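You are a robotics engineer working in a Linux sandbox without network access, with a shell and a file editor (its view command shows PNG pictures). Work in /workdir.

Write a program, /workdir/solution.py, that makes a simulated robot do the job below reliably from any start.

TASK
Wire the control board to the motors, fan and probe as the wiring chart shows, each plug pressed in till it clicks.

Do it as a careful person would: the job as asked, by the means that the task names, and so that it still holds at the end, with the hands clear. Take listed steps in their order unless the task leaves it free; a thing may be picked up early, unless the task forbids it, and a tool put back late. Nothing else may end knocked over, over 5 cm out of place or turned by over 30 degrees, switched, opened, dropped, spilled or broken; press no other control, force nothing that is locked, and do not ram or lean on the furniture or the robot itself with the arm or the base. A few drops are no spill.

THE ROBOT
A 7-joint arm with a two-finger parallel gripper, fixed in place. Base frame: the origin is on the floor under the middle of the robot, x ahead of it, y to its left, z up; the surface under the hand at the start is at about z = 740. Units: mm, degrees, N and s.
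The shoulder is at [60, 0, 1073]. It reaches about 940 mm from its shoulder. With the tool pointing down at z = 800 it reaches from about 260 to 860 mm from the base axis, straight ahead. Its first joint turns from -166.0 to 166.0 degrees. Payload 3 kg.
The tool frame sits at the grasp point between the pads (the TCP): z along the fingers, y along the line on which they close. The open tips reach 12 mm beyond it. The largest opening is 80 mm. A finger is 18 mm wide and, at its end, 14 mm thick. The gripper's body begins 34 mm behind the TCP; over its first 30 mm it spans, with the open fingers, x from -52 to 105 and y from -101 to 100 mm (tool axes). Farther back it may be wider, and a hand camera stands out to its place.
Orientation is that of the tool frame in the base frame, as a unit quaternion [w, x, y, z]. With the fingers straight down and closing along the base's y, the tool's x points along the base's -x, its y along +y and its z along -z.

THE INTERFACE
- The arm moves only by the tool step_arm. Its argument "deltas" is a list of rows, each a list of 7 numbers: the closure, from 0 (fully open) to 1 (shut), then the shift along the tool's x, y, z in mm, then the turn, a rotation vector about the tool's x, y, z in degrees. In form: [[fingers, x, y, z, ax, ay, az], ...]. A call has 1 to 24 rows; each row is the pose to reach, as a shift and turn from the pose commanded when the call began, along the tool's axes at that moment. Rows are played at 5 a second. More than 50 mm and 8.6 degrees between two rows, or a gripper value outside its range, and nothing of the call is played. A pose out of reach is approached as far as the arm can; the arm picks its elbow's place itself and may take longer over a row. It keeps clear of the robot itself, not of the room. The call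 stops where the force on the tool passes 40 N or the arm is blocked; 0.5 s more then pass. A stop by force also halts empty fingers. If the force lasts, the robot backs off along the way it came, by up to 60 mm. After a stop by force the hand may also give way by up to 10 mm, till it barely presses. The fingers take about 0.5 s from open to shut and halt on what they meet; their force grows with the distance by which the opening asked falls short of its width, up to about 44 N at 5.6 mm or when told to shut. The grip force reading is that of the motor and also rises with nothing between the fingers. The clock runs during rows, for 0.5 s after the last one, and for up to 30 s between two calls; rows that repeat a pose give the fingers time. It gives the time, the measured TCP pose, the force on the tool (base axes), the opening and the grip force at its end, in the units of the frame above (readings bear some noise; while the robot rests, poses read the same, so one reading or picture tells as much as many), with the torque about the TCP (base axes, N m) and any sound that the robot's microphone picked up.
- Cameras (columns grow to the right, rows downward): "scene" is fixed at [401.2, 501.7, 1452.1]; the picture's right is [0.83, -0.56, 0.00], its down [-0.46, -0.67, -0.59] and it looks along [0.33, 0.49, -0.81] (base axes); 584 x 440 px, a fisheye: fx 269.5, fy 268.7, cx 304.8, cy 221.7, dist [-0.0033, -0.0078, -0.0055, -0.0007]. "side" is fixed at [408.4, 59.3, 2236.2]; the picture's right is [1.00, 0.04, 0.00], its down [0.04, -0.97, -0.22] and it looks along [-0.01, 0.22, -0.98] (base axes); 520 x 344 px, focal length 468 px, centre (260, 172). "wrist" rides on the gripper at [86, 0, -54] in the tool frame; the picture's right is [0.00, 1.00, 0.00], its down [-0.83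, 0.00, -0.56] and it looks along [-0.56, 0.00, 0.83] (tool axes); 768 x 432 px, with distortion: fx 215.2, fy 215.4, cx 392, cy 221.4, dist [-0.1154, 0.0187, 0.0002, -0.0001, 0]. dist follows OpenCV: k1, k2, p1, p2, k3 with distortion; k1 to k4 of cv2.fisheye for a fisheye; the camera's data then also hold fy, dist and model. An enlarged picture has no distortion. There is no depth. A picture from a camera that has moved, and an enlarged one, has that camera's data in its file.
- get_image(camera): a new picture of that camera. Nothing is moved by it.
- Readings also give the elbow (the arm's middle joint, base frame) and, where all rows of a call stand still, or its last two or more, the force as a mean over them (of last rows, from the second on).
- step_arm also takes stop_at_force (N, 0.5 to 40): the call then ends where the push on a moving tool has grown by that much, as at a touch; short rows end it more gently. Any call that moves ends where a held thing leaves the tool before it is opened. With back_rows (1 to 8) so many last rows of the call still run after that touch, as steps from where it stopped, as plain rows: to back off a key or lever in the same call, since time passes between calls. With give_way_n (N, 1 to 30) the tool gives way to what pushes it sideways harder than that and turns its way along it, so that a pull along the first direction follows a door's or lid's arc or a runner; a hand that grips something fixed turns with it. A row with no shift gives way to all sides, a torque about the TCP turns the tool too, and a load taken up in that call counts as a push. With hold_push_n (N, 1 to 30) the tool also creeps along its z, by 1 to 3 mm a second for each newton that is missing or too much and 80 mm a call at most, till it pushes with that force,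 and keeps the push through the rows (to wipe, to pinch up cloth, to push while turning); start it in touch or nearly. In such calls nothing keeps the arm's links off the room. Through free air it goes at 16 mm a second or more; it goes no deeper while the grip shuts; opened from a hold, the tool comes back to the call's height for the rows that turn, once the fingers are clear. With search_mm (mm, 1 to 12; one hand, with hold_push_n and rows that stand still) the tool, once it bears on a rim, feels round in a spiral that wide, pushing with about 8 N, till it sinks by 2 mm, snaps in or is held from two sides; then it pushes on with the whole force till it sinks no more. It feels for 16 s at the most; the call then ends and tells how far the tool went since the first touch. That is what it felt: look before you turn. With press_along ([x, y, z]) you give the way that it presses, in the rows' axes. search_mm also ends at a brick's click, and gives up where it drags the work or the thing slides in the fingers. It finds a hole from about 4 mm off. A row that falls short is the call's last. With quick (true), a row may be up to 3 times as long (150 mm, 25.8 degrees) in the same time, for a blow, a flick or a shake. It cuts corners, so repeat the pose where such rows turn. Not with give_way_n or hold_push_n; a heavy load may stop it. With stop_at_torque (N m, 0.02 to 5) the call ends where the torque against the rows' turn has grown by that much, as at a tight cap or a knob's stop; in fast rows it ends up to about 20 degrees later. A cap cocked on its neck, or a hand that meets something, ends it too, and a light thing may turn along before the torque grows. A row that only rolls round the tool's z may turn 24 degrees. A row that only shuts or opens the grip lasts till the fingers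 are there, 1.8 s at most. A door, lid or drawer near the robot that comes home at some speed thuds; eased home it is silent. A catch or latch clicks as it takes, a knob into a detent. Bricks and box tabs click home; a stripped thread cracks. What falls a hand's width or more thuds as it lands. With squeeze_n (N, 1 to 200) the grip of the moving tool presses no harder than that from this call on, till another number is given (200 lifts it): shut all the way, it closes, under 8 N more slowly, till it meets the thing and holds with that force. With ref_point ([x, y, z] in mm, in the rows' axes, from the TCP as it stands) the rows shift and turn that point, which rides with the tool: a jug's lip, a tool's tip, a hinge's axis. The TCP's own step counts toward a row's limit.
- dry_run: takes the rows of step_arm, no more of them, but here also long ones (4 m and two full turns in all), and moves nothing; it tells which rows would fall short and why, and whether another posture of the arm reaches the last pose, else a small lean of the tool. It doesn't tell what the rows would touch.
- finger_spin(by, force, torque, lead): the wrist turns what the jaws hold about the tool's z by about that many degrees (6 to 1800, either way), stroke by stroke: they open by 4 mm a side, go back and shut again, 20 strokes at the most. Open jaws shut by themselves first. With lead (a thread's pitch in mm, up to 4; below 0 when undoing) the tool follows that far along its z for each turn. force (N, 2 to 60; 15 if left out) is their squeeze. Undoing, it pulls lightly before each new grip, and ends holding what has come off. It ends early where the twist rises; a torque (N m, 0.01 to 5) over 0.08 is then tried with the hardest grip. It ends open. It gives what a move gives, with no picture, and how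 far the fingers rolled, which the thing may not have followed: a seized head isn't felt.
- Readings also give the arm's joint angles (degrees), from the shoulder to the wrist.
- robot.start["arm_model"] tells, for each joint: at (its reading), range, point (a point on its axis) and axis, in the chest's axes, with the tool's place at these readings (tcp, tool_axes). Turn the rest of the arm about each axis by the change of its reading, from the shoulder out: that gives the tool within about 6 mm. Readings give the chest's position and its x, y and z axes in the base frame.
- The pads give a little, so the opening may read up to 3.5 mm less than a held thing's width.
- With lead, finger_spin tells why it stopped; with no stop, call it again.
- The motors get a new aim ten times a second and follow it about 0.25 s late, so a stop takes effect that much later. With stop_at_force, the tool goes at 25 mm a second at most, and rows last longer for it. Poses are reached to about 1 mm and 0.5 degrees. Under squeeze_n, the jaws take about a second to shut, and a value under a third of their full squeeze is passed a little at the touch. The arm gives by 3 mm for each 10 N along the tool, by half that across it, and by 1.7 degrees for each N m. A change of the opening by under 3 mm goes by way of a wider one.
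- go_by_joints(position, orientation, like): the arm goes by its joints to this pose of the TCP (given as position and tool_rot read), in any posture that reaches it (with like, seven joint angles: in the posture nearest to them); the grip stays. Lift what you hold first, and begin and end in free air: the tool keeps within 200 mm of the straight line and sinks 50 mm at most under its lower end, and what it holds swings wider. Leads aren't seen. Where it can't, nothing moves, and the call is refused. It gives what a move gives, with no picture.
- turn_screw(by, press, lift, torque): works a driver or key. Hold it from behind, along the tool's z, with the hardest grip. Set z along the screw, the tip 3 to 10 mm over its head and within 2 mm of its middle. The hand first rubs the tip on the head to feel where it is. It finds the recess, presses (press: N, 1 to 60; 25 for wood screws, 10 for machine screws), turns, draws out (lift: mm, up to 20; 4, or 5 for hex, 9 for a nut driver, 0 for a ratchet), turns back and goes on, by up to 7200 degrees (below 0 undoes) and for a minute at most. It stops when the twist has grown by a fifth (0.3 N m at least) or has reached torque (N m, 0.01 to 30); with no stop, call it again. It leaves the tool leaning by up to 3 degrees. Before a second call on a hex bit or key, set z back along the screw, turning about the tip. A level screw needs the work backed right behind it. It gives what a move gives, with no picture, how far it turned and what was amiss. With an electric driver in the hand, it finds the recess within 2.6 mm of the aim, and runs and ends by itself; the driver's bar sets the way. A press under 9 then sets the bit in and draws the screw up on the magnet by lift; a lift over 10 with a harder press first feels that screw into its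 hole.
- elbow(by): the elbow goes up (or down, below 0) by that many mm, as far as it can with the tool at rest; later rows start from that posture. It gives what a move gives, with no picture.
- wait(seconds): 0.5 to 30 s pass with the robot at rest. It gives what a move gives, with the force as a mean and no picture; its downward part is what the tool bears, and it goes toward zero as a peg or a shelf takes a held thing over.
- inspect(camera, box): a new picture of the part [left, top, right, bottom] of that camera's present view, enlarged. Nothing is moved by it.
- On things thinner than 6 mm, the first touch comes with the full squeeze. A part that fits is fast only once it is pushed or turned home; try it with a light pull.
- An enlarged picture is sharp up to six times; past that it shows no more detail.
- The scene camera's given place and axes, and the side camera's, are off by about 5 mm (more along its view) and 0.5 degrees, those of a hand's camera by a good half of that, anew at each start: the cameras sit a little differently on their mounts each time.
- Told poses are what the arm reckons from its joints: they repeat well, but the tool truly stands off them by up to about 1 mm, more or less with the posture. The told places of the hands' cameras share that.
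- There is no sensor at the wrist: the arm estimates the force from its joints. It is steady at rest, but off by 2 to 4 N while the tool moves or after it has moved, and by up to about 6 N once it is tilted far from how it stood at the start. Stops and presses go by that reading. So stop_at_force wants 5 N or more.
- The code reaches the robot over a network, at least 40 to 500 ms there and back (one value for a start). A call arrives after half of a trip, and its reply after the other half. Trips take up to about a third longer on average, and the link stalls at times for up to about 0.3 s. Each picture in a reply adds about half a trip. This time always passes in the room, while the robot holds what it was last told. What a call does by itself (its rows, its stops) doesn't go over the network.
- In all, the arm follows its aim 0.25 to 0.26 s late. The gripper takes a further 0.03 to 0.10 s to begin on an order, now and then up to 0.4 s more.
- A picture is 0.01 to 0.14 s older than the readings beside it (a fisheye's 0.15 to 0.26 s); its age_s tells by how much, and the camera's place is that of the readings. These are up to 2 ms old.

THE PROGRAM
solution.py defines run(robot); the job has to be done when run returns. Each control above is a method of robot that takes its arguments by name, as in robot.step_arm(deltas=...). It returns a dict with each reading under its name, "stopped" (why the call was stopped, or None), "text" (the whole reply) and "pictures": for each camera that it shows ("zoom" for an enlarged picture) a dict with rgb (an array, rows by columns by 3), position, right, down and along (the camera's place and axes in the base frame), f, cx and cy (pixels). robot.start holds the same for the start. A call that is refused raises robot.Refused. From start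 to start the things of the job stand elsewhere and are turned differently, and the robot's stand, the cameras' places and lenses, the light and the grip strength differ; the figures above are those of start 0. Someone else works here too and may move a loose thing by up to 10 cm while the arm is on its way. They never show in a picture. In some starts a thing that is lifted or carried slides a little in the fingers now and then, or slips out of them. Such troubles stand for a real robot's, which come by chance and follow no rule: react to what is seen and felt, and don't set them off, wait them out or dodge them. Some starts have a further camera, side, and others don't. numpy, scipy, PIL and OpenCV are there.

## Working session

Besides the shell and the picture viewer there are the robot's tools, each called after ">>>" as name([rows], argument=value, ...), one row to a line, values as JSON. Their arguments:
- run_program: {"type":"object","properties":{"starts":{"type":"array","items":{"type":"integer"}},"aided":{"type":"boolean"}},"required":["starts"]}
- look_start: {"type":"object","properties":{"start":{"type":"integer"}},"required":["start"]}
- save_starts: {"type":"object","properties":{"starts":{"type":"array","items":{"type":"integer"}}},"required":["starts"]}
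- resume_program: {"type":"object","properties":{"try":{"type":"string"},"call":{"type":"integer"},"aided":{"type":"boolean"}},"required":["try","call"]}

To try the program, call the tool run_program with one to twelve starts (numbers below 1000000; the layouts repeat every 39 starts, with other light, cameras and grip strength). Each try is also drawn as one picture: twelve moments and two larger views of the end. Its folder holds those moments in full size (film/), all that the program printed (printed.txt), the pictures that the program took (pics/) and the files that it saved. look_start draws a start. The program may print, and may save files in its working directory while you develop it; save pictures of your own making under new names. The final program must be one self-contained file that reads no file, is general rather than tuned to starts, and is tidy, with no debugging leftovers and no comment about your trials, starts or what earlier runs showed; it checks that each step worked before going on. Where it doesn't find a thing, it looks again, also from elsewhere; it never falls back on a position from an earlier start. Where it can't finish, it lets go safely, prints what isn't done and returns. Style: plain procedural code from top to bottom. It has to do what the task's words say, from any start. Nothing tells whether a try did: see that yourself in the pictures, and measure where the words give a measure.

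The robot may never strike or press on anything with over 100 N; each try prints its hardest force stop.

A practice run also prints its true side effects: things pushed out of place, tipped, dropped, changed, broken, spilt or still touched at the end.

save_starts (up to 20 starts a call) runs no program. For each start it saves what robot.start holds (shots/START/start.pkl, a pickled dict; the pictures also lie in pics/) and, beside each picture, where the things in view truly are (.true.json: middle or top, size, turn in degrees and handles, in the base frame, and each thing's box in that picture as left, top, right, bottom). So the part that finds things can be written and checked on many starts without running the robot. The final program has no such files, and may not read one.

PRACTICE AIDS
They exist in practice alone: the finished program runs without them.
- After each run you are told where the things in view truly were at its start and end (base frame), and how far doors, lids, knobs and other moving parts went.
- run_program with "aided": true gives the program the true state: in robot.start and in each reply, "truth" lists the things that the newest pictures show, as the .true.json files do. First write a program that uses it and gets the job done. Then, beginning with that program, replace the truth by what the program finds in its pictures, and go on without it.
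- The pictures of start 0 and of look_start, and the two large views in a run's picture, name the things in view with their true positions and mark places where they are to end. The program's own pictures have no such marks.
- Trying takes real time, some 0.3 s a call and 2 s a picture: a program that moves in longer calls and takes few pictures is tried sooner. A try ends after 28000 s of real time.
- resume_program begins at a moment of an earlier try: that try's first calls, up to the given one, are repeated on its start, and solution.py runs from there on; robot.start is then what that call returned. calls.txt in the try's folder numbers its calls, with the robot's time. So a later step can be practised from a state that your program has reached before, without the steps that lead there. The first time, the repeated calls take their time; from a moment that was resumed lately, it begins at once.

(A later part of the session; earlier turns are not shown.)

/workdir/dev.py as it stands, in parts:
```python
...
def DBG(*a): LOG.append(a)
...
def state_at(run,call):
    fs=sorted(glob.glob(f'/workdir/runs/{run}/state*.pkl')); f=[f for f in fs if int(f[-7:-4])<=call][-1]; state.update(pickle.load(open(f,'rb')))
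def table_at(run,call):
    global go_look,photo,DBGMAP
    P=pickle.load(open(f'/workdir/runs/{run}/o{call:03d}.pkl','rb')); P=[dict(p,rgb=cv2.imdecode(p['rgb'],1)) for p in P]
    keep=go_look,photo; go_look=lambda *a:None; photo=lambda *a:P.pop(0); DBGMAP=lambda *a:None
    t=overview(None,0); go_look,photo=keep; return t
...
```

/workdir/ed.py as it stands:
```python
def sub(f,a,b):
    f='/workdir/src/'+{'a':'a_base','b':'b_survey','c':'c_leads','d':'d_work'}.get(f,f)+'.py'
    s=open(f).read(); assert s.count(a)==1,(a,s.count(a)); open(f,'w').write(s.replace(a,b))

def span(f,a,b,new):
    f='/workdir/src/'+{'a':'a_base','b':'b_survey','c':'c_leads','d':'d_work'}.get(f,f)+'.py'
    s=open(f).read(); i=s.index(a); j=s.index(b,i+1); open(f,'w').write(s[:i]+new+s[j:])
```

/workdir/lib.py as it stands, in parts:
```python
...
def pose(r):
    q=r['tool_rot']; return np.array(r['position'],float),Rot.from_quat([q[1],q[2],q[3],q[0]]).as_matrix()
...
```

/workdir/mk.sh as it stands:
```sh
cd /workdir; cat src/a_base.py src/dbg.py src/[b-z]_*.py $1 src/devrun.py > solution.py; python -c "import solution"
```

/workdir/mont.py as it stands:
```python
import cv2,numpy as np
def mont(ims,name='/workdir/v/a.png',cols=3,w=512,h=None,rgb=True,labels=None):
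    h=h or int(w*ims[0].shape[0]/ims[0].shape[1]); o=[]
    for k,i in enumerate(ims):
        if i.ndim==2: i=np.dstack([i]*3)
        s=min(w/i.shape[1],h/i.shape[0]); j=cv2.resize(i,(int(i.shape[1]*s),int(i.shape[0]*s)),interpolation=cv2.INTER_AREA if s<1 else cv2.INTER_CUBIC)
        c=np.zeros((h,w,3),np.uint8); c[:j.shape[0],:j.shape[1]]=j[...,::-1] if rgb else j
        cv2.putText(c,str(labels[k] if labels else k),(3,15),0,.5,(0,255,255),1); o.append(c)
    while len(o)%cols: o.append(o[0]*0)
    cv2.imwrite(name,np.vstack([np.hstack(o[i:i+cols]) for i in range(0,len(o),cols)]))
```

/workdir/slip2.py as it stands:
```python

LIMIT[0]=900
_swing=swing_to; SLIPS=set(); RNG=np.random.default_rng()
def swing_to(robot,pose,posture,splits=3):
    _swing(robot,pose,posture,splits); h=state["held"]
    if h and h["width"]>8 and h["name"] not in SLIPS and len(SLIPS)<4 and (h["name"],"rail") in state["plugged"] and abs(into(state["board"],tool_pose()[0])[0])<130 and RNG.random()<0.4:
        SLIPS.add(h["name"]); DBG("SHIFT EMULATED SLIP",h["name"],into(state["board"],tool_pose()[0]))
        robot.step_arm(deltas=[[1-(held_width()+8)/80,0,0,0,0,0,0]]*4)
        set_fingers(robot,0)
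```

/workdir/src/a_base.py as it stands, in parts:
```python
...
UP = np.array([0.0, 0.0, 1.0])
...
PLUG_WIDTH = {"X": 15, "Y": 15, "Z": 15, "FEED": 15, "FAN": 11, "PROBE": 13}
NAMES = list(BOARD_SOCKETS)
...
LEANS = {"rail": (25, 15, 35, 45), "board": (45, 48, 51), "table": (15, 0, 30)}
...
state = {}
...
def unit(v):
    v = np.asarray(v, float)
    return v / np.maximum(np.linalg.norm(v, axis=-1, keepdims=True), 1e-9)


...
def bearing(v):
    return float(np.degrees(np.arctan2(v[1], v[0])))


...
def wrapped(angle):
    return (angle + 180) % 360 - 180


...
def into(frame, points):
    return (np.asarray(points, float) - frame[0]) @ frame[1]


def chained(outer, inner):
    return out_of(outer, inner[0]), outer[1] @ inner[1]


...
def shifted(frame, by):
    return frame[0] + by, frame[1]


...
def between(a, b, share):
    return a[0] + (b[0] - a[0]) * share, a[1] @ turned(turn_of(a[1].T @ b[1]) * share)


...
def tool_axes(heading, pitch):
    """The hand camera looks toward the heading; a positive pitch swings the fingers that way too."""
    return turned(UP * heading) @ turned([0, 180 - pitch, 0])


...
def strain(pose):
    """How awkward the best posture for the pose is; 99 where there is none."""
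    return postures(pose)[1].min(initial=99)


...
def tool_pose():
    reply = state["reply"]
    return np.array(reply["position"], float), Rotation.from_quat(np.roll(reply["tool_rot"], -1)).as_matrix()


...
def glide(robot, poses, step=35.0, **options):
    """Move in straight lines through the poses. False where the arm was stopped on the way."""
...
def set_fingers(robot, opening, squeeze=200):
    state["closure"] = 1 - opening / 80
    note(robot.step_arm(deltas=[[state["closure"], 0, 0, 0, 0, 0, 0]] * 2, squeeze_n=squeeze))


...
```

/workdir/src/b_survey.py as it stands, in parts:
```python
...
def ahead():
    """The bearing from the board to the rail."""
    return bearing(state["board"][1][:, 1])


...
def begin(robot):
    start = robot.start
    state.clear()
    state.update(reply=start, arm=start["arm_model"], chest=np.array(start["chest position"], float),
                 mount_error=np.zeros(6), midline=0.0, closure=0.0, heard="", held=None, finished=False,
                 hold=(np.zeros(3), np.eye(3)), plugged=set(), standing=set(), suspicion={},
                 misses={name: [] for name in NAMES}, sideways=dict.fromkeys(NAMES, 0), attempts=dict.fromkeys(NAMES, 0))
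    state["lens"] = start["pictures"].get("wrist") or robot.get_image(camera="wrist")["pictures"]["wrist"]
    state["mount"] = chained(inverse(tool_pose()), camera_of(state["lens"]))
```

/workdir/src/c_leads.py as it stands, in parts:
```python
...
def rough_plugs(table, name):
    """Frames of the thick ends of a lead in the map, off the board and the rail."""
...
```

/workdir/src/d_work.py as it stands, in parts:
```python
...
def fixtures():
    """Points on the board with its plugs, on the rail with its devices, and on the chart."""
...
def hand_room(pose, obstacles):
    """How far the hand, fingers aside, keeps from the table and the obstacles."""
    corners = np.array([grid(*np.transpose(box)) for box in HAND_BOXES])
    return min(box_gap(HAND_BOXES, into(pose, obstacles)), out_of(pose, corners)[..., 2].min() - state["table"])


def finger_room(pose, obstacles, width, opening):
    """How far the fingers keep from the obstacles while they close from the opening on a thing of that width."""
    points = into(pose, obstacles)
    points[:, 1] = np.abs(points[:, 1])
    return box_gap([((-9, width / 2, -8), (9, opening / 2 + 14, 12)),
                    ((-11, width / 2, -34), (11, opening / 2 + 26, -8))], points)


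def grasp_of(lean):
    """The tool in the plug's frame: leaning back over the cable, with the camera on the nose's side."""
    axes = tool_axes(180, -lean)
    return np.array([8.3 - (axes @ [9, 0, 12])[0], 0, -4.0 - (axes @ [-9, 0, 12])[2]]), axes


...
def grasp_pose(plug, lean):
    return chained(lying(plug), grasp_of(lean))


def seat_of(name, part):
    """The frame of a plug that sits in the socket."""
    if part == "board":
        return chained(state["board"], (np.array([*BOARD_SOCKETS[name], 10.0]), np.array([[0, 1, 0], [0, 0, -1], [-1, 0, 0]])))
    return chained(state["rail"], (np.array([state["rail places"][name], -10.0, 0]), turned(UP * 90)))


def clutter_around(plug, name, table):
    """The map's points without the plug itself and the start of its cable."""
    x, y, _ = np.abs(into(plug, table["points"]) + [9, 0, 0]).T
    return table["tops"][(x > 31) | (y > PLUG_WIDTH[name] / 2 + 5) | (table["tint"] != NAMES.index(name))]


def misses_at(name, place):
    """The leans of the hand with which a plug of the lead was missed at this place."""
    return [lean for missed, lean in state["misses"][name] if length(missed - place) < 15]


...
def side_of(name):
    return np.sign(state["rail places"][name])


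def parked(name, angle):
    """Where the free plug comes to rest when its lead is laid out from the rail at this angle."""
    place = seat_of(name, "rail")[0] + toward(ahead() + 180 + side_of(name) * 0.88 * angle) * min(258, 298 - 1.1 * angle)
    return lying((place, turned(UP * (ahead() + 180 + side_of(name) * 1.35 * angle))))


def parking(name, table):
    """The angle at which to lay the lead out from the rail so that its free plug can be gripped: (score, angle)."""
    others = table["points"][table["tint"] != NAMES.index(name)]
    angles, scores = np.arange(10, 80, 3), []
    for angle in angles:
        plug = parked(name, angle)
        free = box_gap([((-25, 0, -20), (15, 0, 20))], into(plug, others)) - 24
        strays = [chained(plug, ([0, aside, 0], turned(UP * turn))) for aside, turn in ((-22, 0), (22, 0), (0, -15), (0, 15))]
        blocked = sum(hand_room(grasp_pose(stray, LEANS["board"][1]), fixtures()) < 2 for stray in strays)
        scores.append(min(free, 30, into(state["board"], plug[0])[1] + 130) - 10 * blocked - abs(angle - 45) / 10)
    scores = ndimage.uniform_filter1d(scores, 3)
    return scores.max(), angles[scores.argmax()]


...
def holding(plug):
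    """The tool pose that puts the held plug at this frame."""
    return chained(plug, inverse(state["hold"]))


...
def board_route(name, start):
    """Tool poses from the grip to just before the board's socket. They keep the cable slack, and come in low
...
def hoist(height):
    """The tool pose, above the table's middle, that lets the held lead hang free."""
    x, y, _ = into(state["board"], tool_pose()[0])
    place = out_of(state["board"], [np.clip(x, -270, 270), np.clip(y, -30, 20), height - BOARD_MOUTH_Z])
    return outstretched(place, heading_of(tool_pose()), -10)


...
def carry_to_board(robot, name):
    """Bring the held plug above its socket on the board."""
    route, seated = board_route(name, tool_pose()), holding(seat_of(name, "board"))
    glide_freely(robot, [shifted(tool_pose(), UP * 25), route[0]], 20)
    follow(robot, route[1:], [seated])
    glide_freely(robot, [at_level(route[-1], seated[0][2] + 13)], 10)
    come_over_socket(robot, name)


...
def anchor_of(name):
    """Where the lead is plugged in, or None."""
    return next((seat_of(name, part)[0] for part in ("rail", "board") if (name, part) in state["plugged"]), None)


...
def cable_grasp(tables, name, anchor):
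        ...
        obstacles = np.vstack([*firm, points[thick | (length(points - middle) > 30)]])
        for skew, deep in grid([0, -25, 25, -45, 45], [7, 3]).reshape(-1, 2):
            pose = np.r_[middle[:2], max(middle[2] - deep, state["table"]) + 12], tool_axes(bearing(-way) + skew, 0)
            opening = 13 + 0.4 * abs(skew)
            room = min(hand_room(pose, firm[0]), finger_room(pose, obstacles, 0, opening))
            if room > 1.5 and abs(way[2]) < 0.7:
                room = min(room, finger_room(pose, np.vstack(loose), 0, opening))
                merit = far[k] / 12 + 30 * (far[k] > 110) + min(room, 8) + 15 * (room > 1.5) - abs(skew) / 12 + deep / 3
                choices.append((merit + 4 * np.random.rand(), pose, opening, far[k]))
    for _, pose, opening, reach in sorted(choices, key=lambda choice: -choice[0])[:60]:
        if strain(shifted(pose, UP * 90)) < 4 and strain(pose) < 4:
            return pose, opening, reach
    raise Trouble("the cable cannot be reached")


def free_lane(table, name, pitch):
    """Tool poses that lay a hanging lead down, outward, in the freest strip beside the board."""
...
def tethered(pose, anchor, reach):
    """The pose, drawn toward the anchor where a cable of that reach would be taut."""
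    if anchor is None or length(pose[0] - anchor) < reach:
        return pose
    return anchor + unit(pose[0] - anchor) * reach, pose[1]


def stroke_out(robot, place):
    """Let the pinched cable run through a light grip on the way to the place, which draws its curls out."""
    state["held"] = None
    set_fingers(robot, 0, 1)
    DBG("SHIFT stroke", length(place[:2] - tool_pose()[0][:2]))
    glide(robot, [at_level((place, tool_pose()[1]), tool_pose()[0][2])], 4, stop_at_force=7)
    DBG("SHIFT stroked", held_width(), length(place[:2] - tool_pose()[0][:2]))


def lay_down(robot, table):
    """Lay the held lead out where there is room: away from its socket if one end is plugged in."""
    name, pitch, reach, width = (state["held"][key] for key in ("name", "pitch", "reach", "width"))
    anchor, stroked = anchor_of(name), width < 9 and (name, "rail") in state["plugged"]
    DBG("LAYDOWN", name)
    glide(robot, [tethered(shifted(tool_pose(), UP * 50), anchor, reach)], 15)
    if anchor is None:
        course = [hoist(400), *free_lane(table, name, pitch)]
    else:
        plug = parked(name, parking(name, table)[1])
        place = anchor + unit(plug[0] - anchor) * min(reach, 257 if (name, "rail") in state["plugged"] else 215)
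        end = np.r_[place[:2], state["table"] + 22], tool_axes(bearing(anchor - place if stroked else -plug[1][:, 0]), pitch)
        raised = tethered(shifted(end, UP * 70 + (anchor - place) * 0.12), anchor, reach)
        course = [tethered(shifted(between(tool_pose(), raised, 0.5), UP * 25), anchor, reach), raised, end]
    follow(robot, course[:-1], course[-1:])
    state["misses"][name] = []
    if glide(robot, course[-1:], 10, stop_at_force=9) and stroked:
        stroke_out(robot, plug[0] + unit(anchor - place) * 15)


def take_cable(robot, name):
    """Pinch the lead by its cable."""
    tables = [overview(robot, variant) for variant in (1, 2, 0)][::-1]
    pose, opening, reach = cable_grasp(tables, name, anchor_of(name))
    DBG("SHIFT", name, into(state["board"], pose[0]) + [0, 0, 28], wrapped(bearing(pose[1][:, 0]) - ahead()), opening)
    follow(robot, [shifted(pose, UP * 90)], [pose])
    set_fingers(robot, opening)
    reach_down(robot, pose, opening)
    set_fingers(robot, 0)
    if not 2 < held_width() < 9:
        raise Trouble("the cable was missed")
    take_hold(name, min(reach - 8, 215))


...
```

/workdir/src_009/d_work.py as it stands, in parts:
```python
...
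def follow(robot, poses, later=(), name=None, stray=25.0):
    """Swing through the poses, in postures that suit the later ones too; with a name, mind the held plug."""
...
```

```bash
cd /workdir && cp -r src src_053 && cat > e60.py <<'EOF'
from ed import *
span('d','def stroke_out','def take_cable','''def lay_down(robot, table):
    """Lay the held lead out where there is room: away from its socket if one end is plugged in."""
    name, pitch, reach = (state["held"][key] for key in ("name", "pitch", "reach"))
    anchor = anchor_of(name)
    DBG("LAYDOWN", name)
    glide(robot, [tethered(shifted(tool_pose(), UP * 50), anchor, reach)], 15)
    if anchor is None:
        course = [hoist(400), *free_lane(table, name, pitch)]
    else:
        state["parkings"][name].append(parking(name, table)[1])
        DBG("SHIFT to", state["parkings"][name])
        plug = parked(name, state["parkings"][name][-1])
        place = anchor + unit(plug[0] - anchor) * min(reach, 257 if (name, "rail") in state["plugged"] else 215)
        end = np.r_[place[:2], state["table"] + 22], tool_axes(bearing(-plug[1][:, 0]), pitch)
        raised = tethered(shifted(end, UP * 70 + (anchor - place) * 0.12), anchor, reach)
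        course = [tethered(shifted(between(tool_pose(), raised, 0.5), UP * 25), anchor, reach), raised, end]
    follow(robot, course[:-1], course[-1:])
    state["misses"][name] = []
    glide(robot, course[-1:], 10, stop_at_force=9)


''')
sub('d','''        scores.append(min(free, 30, into(state["board"], plug[0])[1] + 130) - 10 * blocked - abs(angle - 45) / 10)
''','''        tried = sum(abs(angle - earlier) < 10 for earlier in state["parkings"][name])
        scores.append(min(free, 30, into(state["board"], plug[0])[1] + 130) - 10 * blocked - 15 * tried - abs(angle - 45) / 10)
''')
sub('d','''    """The angle at which to lay the lead out from the rail so that its free plug can be gripped: (score, angle)."""''',
'''    """The angle at which to lay the lead out from the rail so that its free plug can be gripped: (score, angle).
    Angles at which it has been laid down in vain count for less."""''')
sub('d','''    route, seated = board_route(name, tool_pose()), holding(seat_of(name, "board"))
''','''    route, seated = board_route(name, tool_pose()), holding(seat_of(name, "board"))
    state["parkings"][name] = []
''')
sub('d','''                choices.append((merit + 4 * np.random.rand(), pose, opening, far[k]))''',
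'''                choices.append((merit - 20 * len(misses_at(name, pose[0])), pose, opening, far[k]))''')
sub('d','''    follow(robot, [shifted(pose, UP * 90)], [pose])
    set_fingers(robot, opening)
''','''    state["misses"][name].append((pose[0], 0))
    follow(robot, [shifted(pose, UP * 90)], [pose])
    set_fingers(robot, opening)
''')
sub('d','''    """The leans of the hand with which a plug of the lead was missed at this place."""''','''    """The leans of the hand with which the lead was missed at this place."""''')
sub('b','''                 misses={name: [] for name in NAMES}, sideways=dict.fromkeys(NAMES, 0), attempts=dict.fromkeys(NAMES, 0))''',
'''                 misses={name: [] for name in NAMES}, parkings={name: [] for name in NAMES},
                 sideways=dict.fromkeys(NAMES, 0), attempts=dict.fromkeys(NAMES, 0))''')
EOF
python e60.py && diff <(sed -n '/^def lay_down/,/^def take_cable/p' src_048/d_work.py) <(sed -n '/^def lay_down/,/^def take_cable/p' src/d_work.py); cat dev.py; cat t51.py
```

```text
3c3
<     name, pitch = state["held"]["name"], state["held"]["pitch"]
---
>     name, pitch, reach = (state["held"][key] for key in ("name", "pitch", "reach"))
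6c6
<     glide(robot, [shifted(tool_pose(), UP * 50)], 15)
---
>     glide(robot, [tethered(shifted(tool_pose(), UP * 50), anchor, reach)], 15)
10,11c10,13
<         plug = parked(name, parking(name, table)[1])
<         place = anchor + unit(plug[0] - anchor) * min(state["held"]["reach"], 257 if (name, "rail") in state["plugged"] else 215)
---
>         state["parkings"][name].append(parking(name, table)[1])
>         DBG("SHIFT to", state["parkings"][name])
>         plug = parked(name, state["parkings"][name][-1])
>         place = anchor + unit(plug[0] - anchor) * min(reach, 257 if (name, "rail") in state["plugged"] else 215)
13,14c15,16
<         raised = shifted(end, UP * 70 + (anchor - place) * 0.12)
<         course = [shifted(between(tool_pose(), raised, 0.5), UP * 25), raised, end]
---
>         raised = tethered(shifted(end, UP * 70 + (anchor - place) * 0.12), anchor, reach)
>         course = [tethered(shifted(between(tool_pose(), raised, 0.5), UP * 25), anchor, reach), raised, end]
16d17
<     glide(robot, course[-1:], 10, stop_at_force=9)
17a19
>     glide(robot, course[-1:], 10, stop_at_force=9)
import glob,pickle,json,time,sys
from mont import *
for f in sorted(glob.glob('/workdir/src/[a-z]_*.py')): exec(compile(open(f).read(),f,'exec'))
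np.set_printoptions(precision=2,suppress=True,linewidth=190)
LOG=[]
def DBG(*a): LOG.append(a)
def draw_plug(p,fr,w,im=None,col=(255,0,255)):
    im=p['rgb'].copy() if im is None else im
    for b in ((-10,10,-w/2,w/2,-5,5),(10,17,-w/2+1.5,w/2-1.5,-3.5,3.5)):
        px=(project(p,out_of(fr,grid(b[:2],b[2:4],b[4:]).reshape(8,3)))*16).astype(int)
        for i in range(8):
            for j in (1,2,4):
                if not i&j: cv2.line(im,tuple(px[i]),tuple(px[i|j]),col,1,cv2.LINE_AA,4)
    return im
def truths(s):
    T=[]
    for f in glob.glob(f'/workdir/shots/{s%39}/pics/*.true.json'):
        t=json.load(open(f)); T+=t['things'] if isinstance(t,dict) else t
    return T
def kept(run,pat='k*'):
    o=[]
    for f in sorted(glob.glob(f'/workdir/runs/{run}/{pat}.pkl')):
        tag,p,more=pickle.load(open(f,'rb')); p['rgb']=cv2.imdecode(p['rgb'],1); p['file']=f.split('/')[-1][:-4]; o.append((p,*more))
    return o
def load_state(run,k=0):
    state.update(pickle.load(open(sorted(glob.glob(f'/workdir/runs/{run}/state*.pkl'))[k],'rb')))
def zooms(run):
    "call number -> picture, from the run's own pics"
    calls=[int(l.split()[0]) for l in open(f'/workdir/runs/{run}/calls.txt') if l.split()[-1] in ('inspect',)]
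    fs=sorted(glob.glob(f'/workdir/runs/{run}/pics/*_zoom.png'),key=lambda f:int(f.split('/')[-1].split('_')[0]))
    return dict(zip(calls[-len(fs):],fs))
def loadpic(f): return dict(json.load(open(f[:-3]+'json')),rgb=cv2.imread(f)[...,::-1].copy(),on_hand=True)
PAL=np.array([[255,255,0],[0,255,0],[0,90,255],[200,0,255],[255,0,0],[255,140,0],[0,0,0]],np.uint8)
def topv(im): return np.ascontiguousarray(im.swapaxes(0,1)[::-1])
RP={"FAN": -180, "Y": -108, "X": -36, "FEED": 36, "Z": 108, "PROBE": 180}
def layout(k):
    load_state('009_start2',1); B=pickle.load(open('/workdir/boards.pkl','rb'))[k]
    st=pickle.load(open(f'/workdir/shots/{k}/start.pkl','rb'))
    state.update(board=(B[0],B[1]),chest=B[2],arm=st['arm_model'],reply=st,table=740.)
    state.update({'plugged':set(),'held width':None}); state['rail']=(out_of(state['board'],[0,120,8]),B[1])
def put(pose,q=None):
    if q is None: q=postures(pose)[0][0]
    state['reply']=dict(state['reply'],position=pose[0],tool_rot=np.roll(Rotation.from_matrix(pose[1]).as_quat(),1)); state['reply']['joint angles']=q
def stray_of(steps):
    a,qa=tool_pose(),joint_angles(); o=[]
    for b,qb in steps:
        S=np.linspace(0,1,11); tcp=arm_poses(qa+S[:,None]*(qb-qa))[0]; d=tcp-(a[0]+S[:,None]*(b[0]-a[0])); o.append((length(d).max(),d[:,2].min(),np.abs(qb-qa).max())); a,qa=b,qb
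    return np.array(o)
def survey_pics(run,n=7):
    load_state(run,0)
    fs=sorted(glob.glob(f'/workdir/runs/{run}/pics/*_zoom.png'),key=lambda f:int(f.split('/')[-1].split('_')[0]))[:n]
    P=[]
    for f in fs:
        p=loadpic(f); p['tool']=chained(camera_of(p),inverse(state['mount'])); P.append(p)
    return P
def state_at(run,call):
    fs=sorted(glob.glob(f'/workdir/runs/{run}/state*.pkl')); f=[f for f in fs if int(f[-7:-4])<=call][-1]; state.update(pickle.load(open(f,'rb')))
def table_at(run,call):
    global go_look,photo,DBGMAP
    P=pickle.load(open(f'/workdir/runs/{run}/o{call:03d}.pkl','rb')); P=[dict(p,rgb=cv2.imdecode(p['rgb'],1)) for p in P]
    keep=go_look,photo; go_look=lambda *a:None; photo=lambda *a:P.pop(0); DBGMAP=lambda *a:None
    t=overview(None,0); go_look,photo=keep; return t
def rebuild(run):
    "state after survey and chart, from the pictures of a run of the tidy build; returns call -> picture loader"
    global go_look,photo
    class R:
        start=pickle.load(open(f'/workdir/shots/{run.split("start")[1]}/start.pkl','rb')); Refused=KeyError
    begin(R); Z=zooms(run); fs=list(Z.values())
    def pic(f):
        p=loadpic(f); p['tool']=chained(camera_of(p),inverse(state['mount'])); return p
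    keep=go_look,photo; go_look=lambda *a:None; photo=lambda *a:pic(fs.pop(0))
    survey(R); read_wiring(R,*CHART_VIEWS[0]); go_look,photo=keep
    return {c:(lambda f=f:pic(f)) for c,f in Z.items()}
def DBGKEEP(*a): pass
def pics_of(run):
    import os
    if not os.path.exists(f'/workdir/runs/{run}/state000.pkl'):
        rebuild(run); pickle.dump(dict(state),open(f'/workdir/runs/{run}/state000.pkl','wb'))
    load_state(run,0)
    def pic(f):
        p=loadpic(f); p['tool']=chained(camera_of(p),inverse(state['mount'])); return p
    return {c:(lambda f=f:pic(f)) for c,f in zooms(run).items()}
from dev import *
ims=[];lab=[]
import re
for run,c0 in (('052_start433',530),('052_start430',530)):
  cs=[int(m) for m in re.findall(r'\[(\d+) [\d.]+\] PICK',open(f'runs/{run}/dbg.txt').read()) if int(m)>c0][:8 if run[-1]=='3' else 4]
  for c in cs:
    im=cv2.imread(f'runs/{run}/m{c:03d}.jpg')[60:400,200:700]
    ims.append(im); lab.append(f'{run[-3:]} {c}')
mont(ims,cols=4,w=440,rgb=False,labels=lab)
```

```bash
cd /workdir && cat > t60.py <<'EOF'
from dev import *
for run,call,name in (('053_start433',154,'FEED'),('053_start433',186,'FEED'),('053_start436',383,'X')):
    state_at(run,call); t=table_at(run,call); state['parkings']={n:[] for n in NAMES}
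    width=PLUG_WIDTH[name]
    for plug in rough_plugs(t,name):
        cl=clutter_around(plug,name,t); ob=np.vstack([fixtures(),cl])
        print(run,into(state['board'],plug[0]),wrapped(bearing(plug[1][:,0])-ahead()))
        for lean in LEANS['board']:
            pose=grasp_pose(plug,lean); goal=chained(seat_of(name,'board'),grasp_of(lean))
            print('  ',lean,'room',round(hand_room(pose,ob),1),round(hand_room(pose,fixtures()),1),[round(finger_room(pose,ob,width,width+p),1) for p in (10,4,0)],'strain',round(strain(pose),1),round(strain(shifted(pose,UP*70)),1),round(strain(goal),1))
    for k in range(5):
        s,a=parking(name,t); state['parkings'][name].append(a); p=parked(name,a)
        print('   park',round(s,1),a,into(state['board'],p[0]),round(wrapped(bearing(p[1][:,0])-ahead())),'strain',round(strain(grasp_pose(p,45)),1), round(hand_room(grasp_pose(p,45),fixtures()),1))
EOF
python t60.py
```

```text
053_start433 [179.9  -79.51 -23.31] -165.0776515652565
   45 room 0.0 0.0 [np.float64(21.8), np.float64(21.8), np.float64(21.8)] strain 0.1 0.1 2.3
   48 room 0.0 0.0 [np.float64(20.8), np.float64(20.8), np.float64(20.8)] strain 0.1 0.1 1.4
   51 room 0.0 0.0 [np.float64(19.7), np.float64(19.7), np.float64(19.7)] strain 0.1 0.1 1.0
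   park 29.7 43 [190.27 -87.55 -23.31] -122 strain 0.1 11.6
   park 14.7 43 [190.27 -87.55 -23.31] -122 strain 0.1 11.6
   park -0.3 43 [190.27 -87.55 -23.31] -122 strain 0.1 11.6
   park -7.7 79 [234.24  36.57 -23.31] -73 strain 0.1 0.0
   park -9.5 58 [218.59 -36.83 -23.31] -102 strain 0.1 11.6
053_start433 [187.49 -82.65 -23.31] -159.35758161395123
   45 room 0.7 0.7 [np.float64(21.7), np.float64(21.7), np.float64(21.7)] strain 0.1 0.1 2.3
   48 room 0.0 0.7 [np.float64(20.7), np.float64(20.7), np.float64(20.7)] strain 0.1 0.1 1.4
   51 room 0.0 0.0 [np.float64(19.6), np.float64(19.6), np.float64(19.6)] strain 0.1 0.1 1.0
   park 29.7 43 [190.27 -87.55 -23.31] -122 strain 0.1 11.6
   park 14.7 43 [190.27 -87.55 -23.31] -122 strain 0.1 11.6
   park -0.3 43 [190.27 -87.55 -23.31] -122 strain 0.1 11.6
   park -8.1 79 [234.24  36.57 -23.31] -73 strain 0.1 0.0
   park -9.3 58 [218.59 -36.83 -23.31] -102 strain 0.1 11.6
053_start436 [-246.55   21.4   -23.21] 118.9733611579394
   45 room 0.0 0.0 [np.float64(22.1), np.float64(22.1), np.float64(22.1)] strain 0.1 0.1 8.8
   48 room 0.0 0.0 [np.float64(21.1), np.float64(21.1), np.float64(21.1)] strain 0.1 0.1 2.0
   51 room 0.0 0.0 [np.float64(20.0), np.float64(20.0), np.float64(20.0)] strain 0.1 0.1 1.3
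   park 6.7 79 [-233.37   36.35  -23.21] 73 strain 0.1 0.0
   park -8.3 79 [-233.37   36.35  -23.21] 73 strain 0.1 0.0
   park -12.3 64 [-225.01  -16.    -23.21] 94 strain 0.1 11.6
   park -21.1 46 [-196.22  -77.97  -23.21] 118 strain 0.2 11.6
   park -23.3 79 [-233.37   36.35  -23.21] 73 strain 0.1 0.0
```

```bash
cd /workdir && cat > e61.py <<'EOF'
from ed import *
sub('d','''        state["parkings"][name].append(parking(name, table)[1])
        DBG("SHIFT to", state["parkings"][name])
        plug = parked(name, state["parkings"][name][-1])
''','''        # A lead that has sprung back from where it was laid is bent farther outward.
        angle, overbend = parking(name, table)[1], side_of(name) * 30 * (len(state["parkings"][name]) % 3)
        state["parkings"][name].append(angle)
        DBG("SHIFT to", state["parkings"][name])
        plug = parked(name, angle)
''')
sub('d','tool_axes(bearing(-plug[1][:, 0]), pitch)','tool_axes(bearing(-plug[1][:, 0]) + overbend, pitch)')
sub('d','- 15 * tried','- 20 * tried')
EOF
python e61.py && sed -i 's/LIMIT\[0\]=900/LIMIT[0]=1200/' slip2.py && sh mk.sh slip2.py
```

```text
(no output)
```

>>> run_program(starts=[428,430,433,436,439,442])

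```text
start 428: the program ran to its end; ended at 955 s after 668 calls; force stops 0; side effects: none; picture: runs/054_start428/film.png
truly, at the start (base frame, mm): yellow lead middle [489.0, -216.0, 742.0]; yellow plug middle [444.0, -84.0, 745.0], turned 19.0 degrees; yellow plug middle [534.0, -346.0, 745.0], turned -161.0 degrees; green lead middle [397.0, 388.0, 742.0]; green plug middle [404.0, 527.0, 745.0], turned -2.0 degrees; green plug middle [394.0, 250.0, 745.0], turned 178.0 degrees; blue lead middle [459.0, 285.0, 742.0]; blue plug middle [528.0, 406.0, 745.0], turned -29.0 degrees; blue plug middle [394.0, 163.0, 745.0], turned 151.0 degrees; purple lead middle [513.0, -176.0, 743.0]; purple plug middle [560.0, -46.0, 745.0], turned -19.0 degrees; purple plug middle [467.0, -307.0, 745.0], turned 161.0 degrees; red lead middle [581.0, -162.0, 742.0]; red plug middle [556.0, -298.0, 745.0], turned 170.0 degrees; orange lead middle [606.0, 338.0, 742.0]; orange plug middle [584.0, 474.0, 745.0], turned 8.0 degrees
truly, at the end (base frame, mm): yellow lead middle [578.0, 131.0, 785.0]; yellow plug middle [655.0, 117.0, 776.0], turned -94.0 degrees; yellow plug middle [541.0, 125.0, 775.0], turned 90.0 degrees; green lead middle [567.0, 142.0, 792.0]; green plug middle [539.0, 95.0, 776.0], turned 90.0 degrees; green plug middle [655.0, 188.0, 776.0], turned -90.0 degrees; blue lead middle [568.0, 16.0, 787.0]; blue plug middle [655.0, -28.0, 776.0], turned -90.0 degrees; blue plug middle [539.0, 65.0, 776.0], turned 90.0 degrees; purple lead middle [576.0, 29.0, 783.0]; purple plug middle [541.0, 35.0, 775.0], turned 90.0 degrees; purple plug middle [655.0, 44.0, 776.0], turned -88.0 degrees; red lead middle [561.0, 190.0, 784.0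]; red plug middle [499.0, 138.0, 776.0], turned 90.0 degrees; red plug middle [655.0, 260.0, 776.0], turned -90.0 degrees; orange lead middle [563.0, -27.0, 780.0]
Setback: the lead slipped from the fingers
Setback: the lead slipped from the fingers
Setback: the lead slipped from the fingers
Setback: the lead slipped from the fingers
All twelve plugs clicked home.

start 430: the program ran to its end; ended at 1208 s after 765 calls; force stops 0; side effects: none; picture: runs/054_start430/film.png
truly, at the start (base frame, mm): yellow lead middle [571.0, 156.0, 742.0]; yellow plug middle [476.0, 256.0, 745.0], turned 44.0 degrees; yellow plug middle [666.0, 55.0, 745.0], turned -136.0 degrees; green lead middle [295.0, 504.0, 742.0]; green plug middle [241.0, 632.0, 745.0], turned 24.0 degrees; green plug middle [354.0, 379.0, 745.0], turned -156.0 degrees; blue lead middle [179.0, 564.0, 742.0]; blue plug middle [112.0, 685.0, 745.0], turned 30.0 degrees; blue plug middle [251.0, 446.0, 745.0], turned -150.0 degrees; purple lead middle [652.0, 234.0, 742.0]; purple plug middle [566.0, 342.0, 745.0], turned 39.0 degrees; purple plug middle [740.0, 126.0, 745.0], turned -141.0 degrees; red lead middle [705.0, 214.0, 742.0]; red plug middle [611.0, 316.0, 745.0], turned 42.0 degrees; red plug middle [796.0, 110.0, 745.0], turned -138.0 degrees; orange lead middle [283.0, 707.0, 742.0]
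truly, at the end (base frame, mm): yellow lead middle [459.0, 487.0, 796.0]; yellow plug middle [523.0, 545.0, 776.0], turned -44.0 degrees; yellow plug middle [435.0, 471.0, 775.0], turned 135.0 degrees; green lead middle [435.0, 501.0, 788.0]; green plug middle [472.0, 596.0, 776.0], turned -45.0 degrees; green plug middle [456.0, 448.0, 775.0], turned 135.0 degrees; blue lead middle [529.0, 407.0, 785.0]; blue plug middle [477.0, 428.0, 776.0], turned 135.0 degrees; blue plug middle [625.0, 444.0, 776.0], turned -45.0 degrees; purple lead middle [509.0, 433.0, 787.0]; purple plug middle [499.0, 407.0, 775.0], turned 136.0 degrees; purple plug middle [574.0, 494.0, 776.0], turned -45.0 degrees; red lead middle [408.0, 532.0, 784.0]; red plug middle [398.0, 452.0, 775.0], turned 136.0 degrees; red plug middle [421.0, 647.0, 776.0], turned -45.0 degrees; orange lead middle [560.0, 378.0, 779.0]
Setback: the lead slipped from the fingers
Setback: the lead slipped from the fingers
Setback: the plug sits badly between the fingers
Setback: the lead slipped from the fingers
Setback: the lead slipped from the fingers
All twelve plugs clicked home.

start 433: the program ran to its end; ended at 1076 s after 733 calls; force stops 0; side effects: none; picture: runs/054_start433/film.png
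truly, at the start (base frame, mm): yellow lead middle [534.0, 168.0, 742.0]; yellow plug middle [472.0, 292.0, 745.0], turned 27.0 degrees; yellow plug middle [596.0, 44.0, 745.0], turned -153.0 degrees; green lead middle [122.0, 495.0, 742.0]; green plug middle [34.0, 602.0, 745.0], turned 40.0 degrees; green plug middle [213.0, 391.0, 745.0], turned -140.0 degrees; blue lead middle [163.0, 645.0, 744.0]; blue plug middle [34.0, 695.0, 745.0], turned 67.0 degrees; blue plug middle [291.0, 595.0, 745.0], turned -117.0 degrees; purple lead middle [420.0, 200.0, 743.0]; purple plug middle [298.0, 264.0, 745.0], turned 63.0 degrees; purple plug middle [546.0, 141.0, 749.0], turned -114.0 degrees; red lead middle [561.0, 327.0, 742.0]; red plug middle [464.0, 426.0, 745.0], turned 43.0 degrees; red plug middle [655.0, 225.0, 745.0], turned -137.0 degrees; orange lead middle [155.0, 585.0, 742.0]
truly, at the end (base frame, mm): yellow lead middle [354.0, 455.0, 803.0]; yellow plug middle [329.0, 436.0, 774.0], turned 135.0 degrees; yellow plug middle [417.0, 510.0, 776.0], turned -45.0 degrees; green lead middle [333.0, 463.0, 790.0]; green plug middle [349.0, 413.0, 775.0], turned 135.0 degrees; green plug middle [366.0, 561.0, 776.0], turned -45.0 degrees; blue lead middle [422.0, 375.0, 784.0]; blue plug middle [519.0, 408.0, 776.0], turned -45.0 degrees; blue plug middle [372.0, 394.0, 775.0], turned 134.0 degrees; purple lead middle [411.0, 391.0, 785.0]; purple plug middle [468.0, 459.0, 776.0], turned -45.0 degrees; purple plug middle [393.0, 372.0, 775.0], turned 135.0 degrees; red lead middle [299.0, 495.0, 782.0]; red plug middle [291.0, 416.0, 775.0], turned 135.0 degrees; red plug middle [315.0, 612.0, 776.0], turned -45.0 degrees; orange lead middle [457.0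, 345.0, 784.0]
Setback: the lead slipped from the fingers
Setback: the lead slipped from the fingers
Setback: the lead slipped from the fingers
Setback: the lead slipped from the fingers
All twelve plugs clicked home.

start 436: the program ran to its end; ended at 1079 s after 751 calls; force stops 0; side effects: none; picture: runs/054_start436/film.png
truly, at the start (base frame, mm): yellow lead middle [590.0, 137.0, 742.0]; yellow plug middle [528.0, 261.0, 745.0], turned 27.0 degrees; yellow plug middle [651.0, 13.0, 747.0], turned -155.0 degrees; green lead middle [153.0, 394.0, 742.0]; green plug middle [54.0, 492.0, 745.0], turned 46.0 degrees; green plug middle [254.0, 300.0, 745.0], turned -134.0 degrees; blue lead middle [219.0, 502.0, 742.0]; blue plug middle [128.0, 607.0, 745.0], turned 42.0 degrees; blue plug middle [310.0, 398.0, 745.0], turned -140.0 degrees; purple lead middle [636.0, 6.0, 742.0]; purple plug middle [509.0, 59.0, 745.0], turned 68.0 degrees; purple plug middle [765.0, -46.0, 745.0], turned -112.0 degrees; red lead middle [732.0, 151.0, 742.0]; red plug middle [602.0, 198.0, 745.0], turned 70.0 degrees; red plug middle [862.0, 102.0, 745.0], turned -110.0 degrees; orange lead middle [257.0, 353.0, 742.0]
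truly, at the end (base frame, mm): yellow lead middle [418.0, 329.0, 788.0]; yellow plug middle [400.0, 294.0, 775.0], turned 135.0 degrees; yellow plug middle [487.0, 369.0, 776.0], turned -45.0 degrees; green lead middle [403.0, 321.0, 789.0]; green plug middle [420.0, 271.0, 775.0], turned 135.0 degrees; green plug middle [436.0, 420.0, 776.0], turned -45.0 degrees; blue lead middle [489.0, 234.0, 788.0]; blue plug middle [589.0, 267.0, 776.0], turned -45.0 degrees; blue plug middle [441.0, 251.0, 775.0], turned 135.0 degrees; purple lead middle [474.0, 256.0, 789.0]; purple plug middle [538.0, 318.0, 776.0], turned -45.0 degrees; purple plug middle [464.0, 230.0, 775.0], turned 134.0 degrees; red lead middle [369.0, 355.0, 783.0]; red plug middle [362.0, 275.0, 775.0], turned 135.0 degrees; red plug middle [386.0, 471.0, 776.0], turned -45.0 degrees; orange lead middle [525.0, 197.0, 781.0]
Setback: the lead slipped from the fingers
Setback: the plug sits badly between the fingers
Setback: the plug sits badly between the fingers
Setback: the lead slipped from the fingers
Setback: the lead slipped from the fingers
All twelve plugs clicked home.

start 439: the program ran to its end; ended at 969 s after 651 calls; force stops 0; side effects: none; picture: runs/054_start439/film.png
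truly, at the start (base frame, mm): yellow lead middle [461.0, 98.0, 742.0]; yellow plug middle [374.0, 206.0, 745.0], turned 39.0 degrees; yellow plug middle [549.0, -9.0, 745.0], turned -141.0 degrees; green lead middle [99.0, 473.0, 742.0]; green plug middle [3.0, 574.0, 745.0], turned 45.0 degrees; green plug middle [198.0, 376.0, 745.0], turned -135.0 degrees; blue lead middle [242.0, 552.0, 742.0]; blue plug middle [122.0, 621.0, 745.0], turned 61.0 degrees; blue plug middle [365.0, 487.0, 745.0], turned -119.0 degrees; purple lead middle [511.0, 172.0, 742.0]; purple plug middle [445.0, 293.0, 745.0], turned 29.0 degrees; purple plug middle [579.0, 51.0, 745.0], turned -151.0 degrees; red lead middle [603.0, 174.0, 742.0]; red plug middle [488.0, 251.0, 745.0], turned 55.0 degrees; red plug middle [716.0, 93.0, 745.0], turned -125.0 degrees; orange lead middle [244.0, 689.0, 742.0]
truly, at the end (base frame, mm): yellow lead middle [341.0, 458.0, 779.0]; yellow plug middle [329.0, 435.0, 775.0], turned 135.0 degrees; yellow plug middle [417.0, 510.0, 776.0], turned -45.0 degrees; green lead middle [333.0, 464.0, 787.0]; green plug middle [350.0, 413.0, 776.0], turned 135.0 degrees; green plug middle [366.0, 561.0, 776.0], turned -45.0 degrees; blue lead middle [421.0, 373.0, 787.0]; blue plug middle [519.0, 408.0, 776.0], turned -45.0 degrees; blue plug middle [371.0, 392.0, 776.0], turned 135.0 degrees; purple lead middle [410.0, 397.0, 798.0]; purple plug middle [393.0, 372.0, 775.0], turned 135.0 degrees; purple plug middle [468.0, 459.0, 776.0], turned -45.0 degrees; red lead middle [302.0, 497.0, 783.0]; red plug middle [315.0, 612.0, 776.0], turned -45.0 degrees; red plug middle [292.0, 416.0, 775.0], turned 135.0 degrees; orange lead middle [453.0, 346.0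, 781.0]
Setback: the lead slipped from the fingers
Setback: the plug sits badly between the fingers
Setback: the plug sits badly between the fingers
Setback: the lead slipped from the fingers
Setback: the lead slipped from the fingers
All twelve plugs clicked home.

start 442: the program ran to its end; ended at 1132 s after 786 calls; force stops 0; side effects: none; picture: runs/054_start442/film.png
truly, at the start (base frame, mm): yellow lead middle [636.0, 86.0, 743.0]; yellow plug middle [510.0, 144.0, 745.0], turned 69.0 degrees; yellow plug middle [760.0, 25.0, 745.0], turned -116.0 degrees; green lead middle [152.0, 478.0, 742.0]; green plug middle [66.0, 587.0, 745.0], turned 39.0 degrees; green plug middle [242.0, 373.0, 745.0], turned -141.0 degrees; blue lead middle [202.0, 450.0, 742.0]; blue plug middle [125.0, 565.0, 745.0], turned 35.0 degrees; blue plug middle [284.0, 338.0, 745.0], turned -145.0 degrees; purple lead middle [583.0, 95.0, 742.0]; purple plug middle [486.0, 194.0, 745.0], turned 49.0 degrees; purple plug middle [679.0, -5.0, 745.0], turned -135.0 degrees; red lead middle [659.0, 189.0, 742.0]; red plug middle [590.0, 309.0, 745.0], turned 29.0 degrees; red plug middle [725.0, 67.0, 745.0], turned -151.0 degrees; orange lead middle [364.0, 560.0, 742.0]
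truly, at the end (base frame, mm): yellow lead middle [445.0, 372.0, 785.0]; yellow plug middle [400.0, 365.0, 775.0], turned 135.0 degrees; yellow plug middle [487.0, 439.0, 776.0], turned -45.0 degrees; green lead middle [402.0, 391.0, 787.0]; green plug middle [420.0, 342.0, 776.0], turned 135.0 degrees; green plug middle [436.0, 490.0, 776.0], turned -45.0 degrees; blue lead middle [489.0, 303.0, 785.0]; blue plug middle [441.0, 321.0, 776.0], turned 135.0 degrees; blue plug middle [589.0, 337.0, 776.0], turned -45.0 degrees; purple lead middle [482.0, 320.0, 788.0]; purple plug middle [538.0, 388.0, 776.0], turned -45.0 degrees; purple plug middle [464.0, 301.0, 775.0], turned 134.0 degrees; red lead middle [372.0, 425.0, 781.0]; red plug middle [362.0, 346.0, 775.0], turned 135.0 degrees; red plug middle [386.0, 541.0, 776.0], turned -45.0 degrees; orange lead middle [524.0, 272.0, 779.0]
Setback: the lead slipped from the fingers
Setback: the lead slipped from the fingers
Setback: the plug sits badly between the fingers
Setback: the plug sits badly between the fingers
Setback: the lead slipped from the fingers
Setback: the lead slipped from the fingers
All twelve plugs clicked home.
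```

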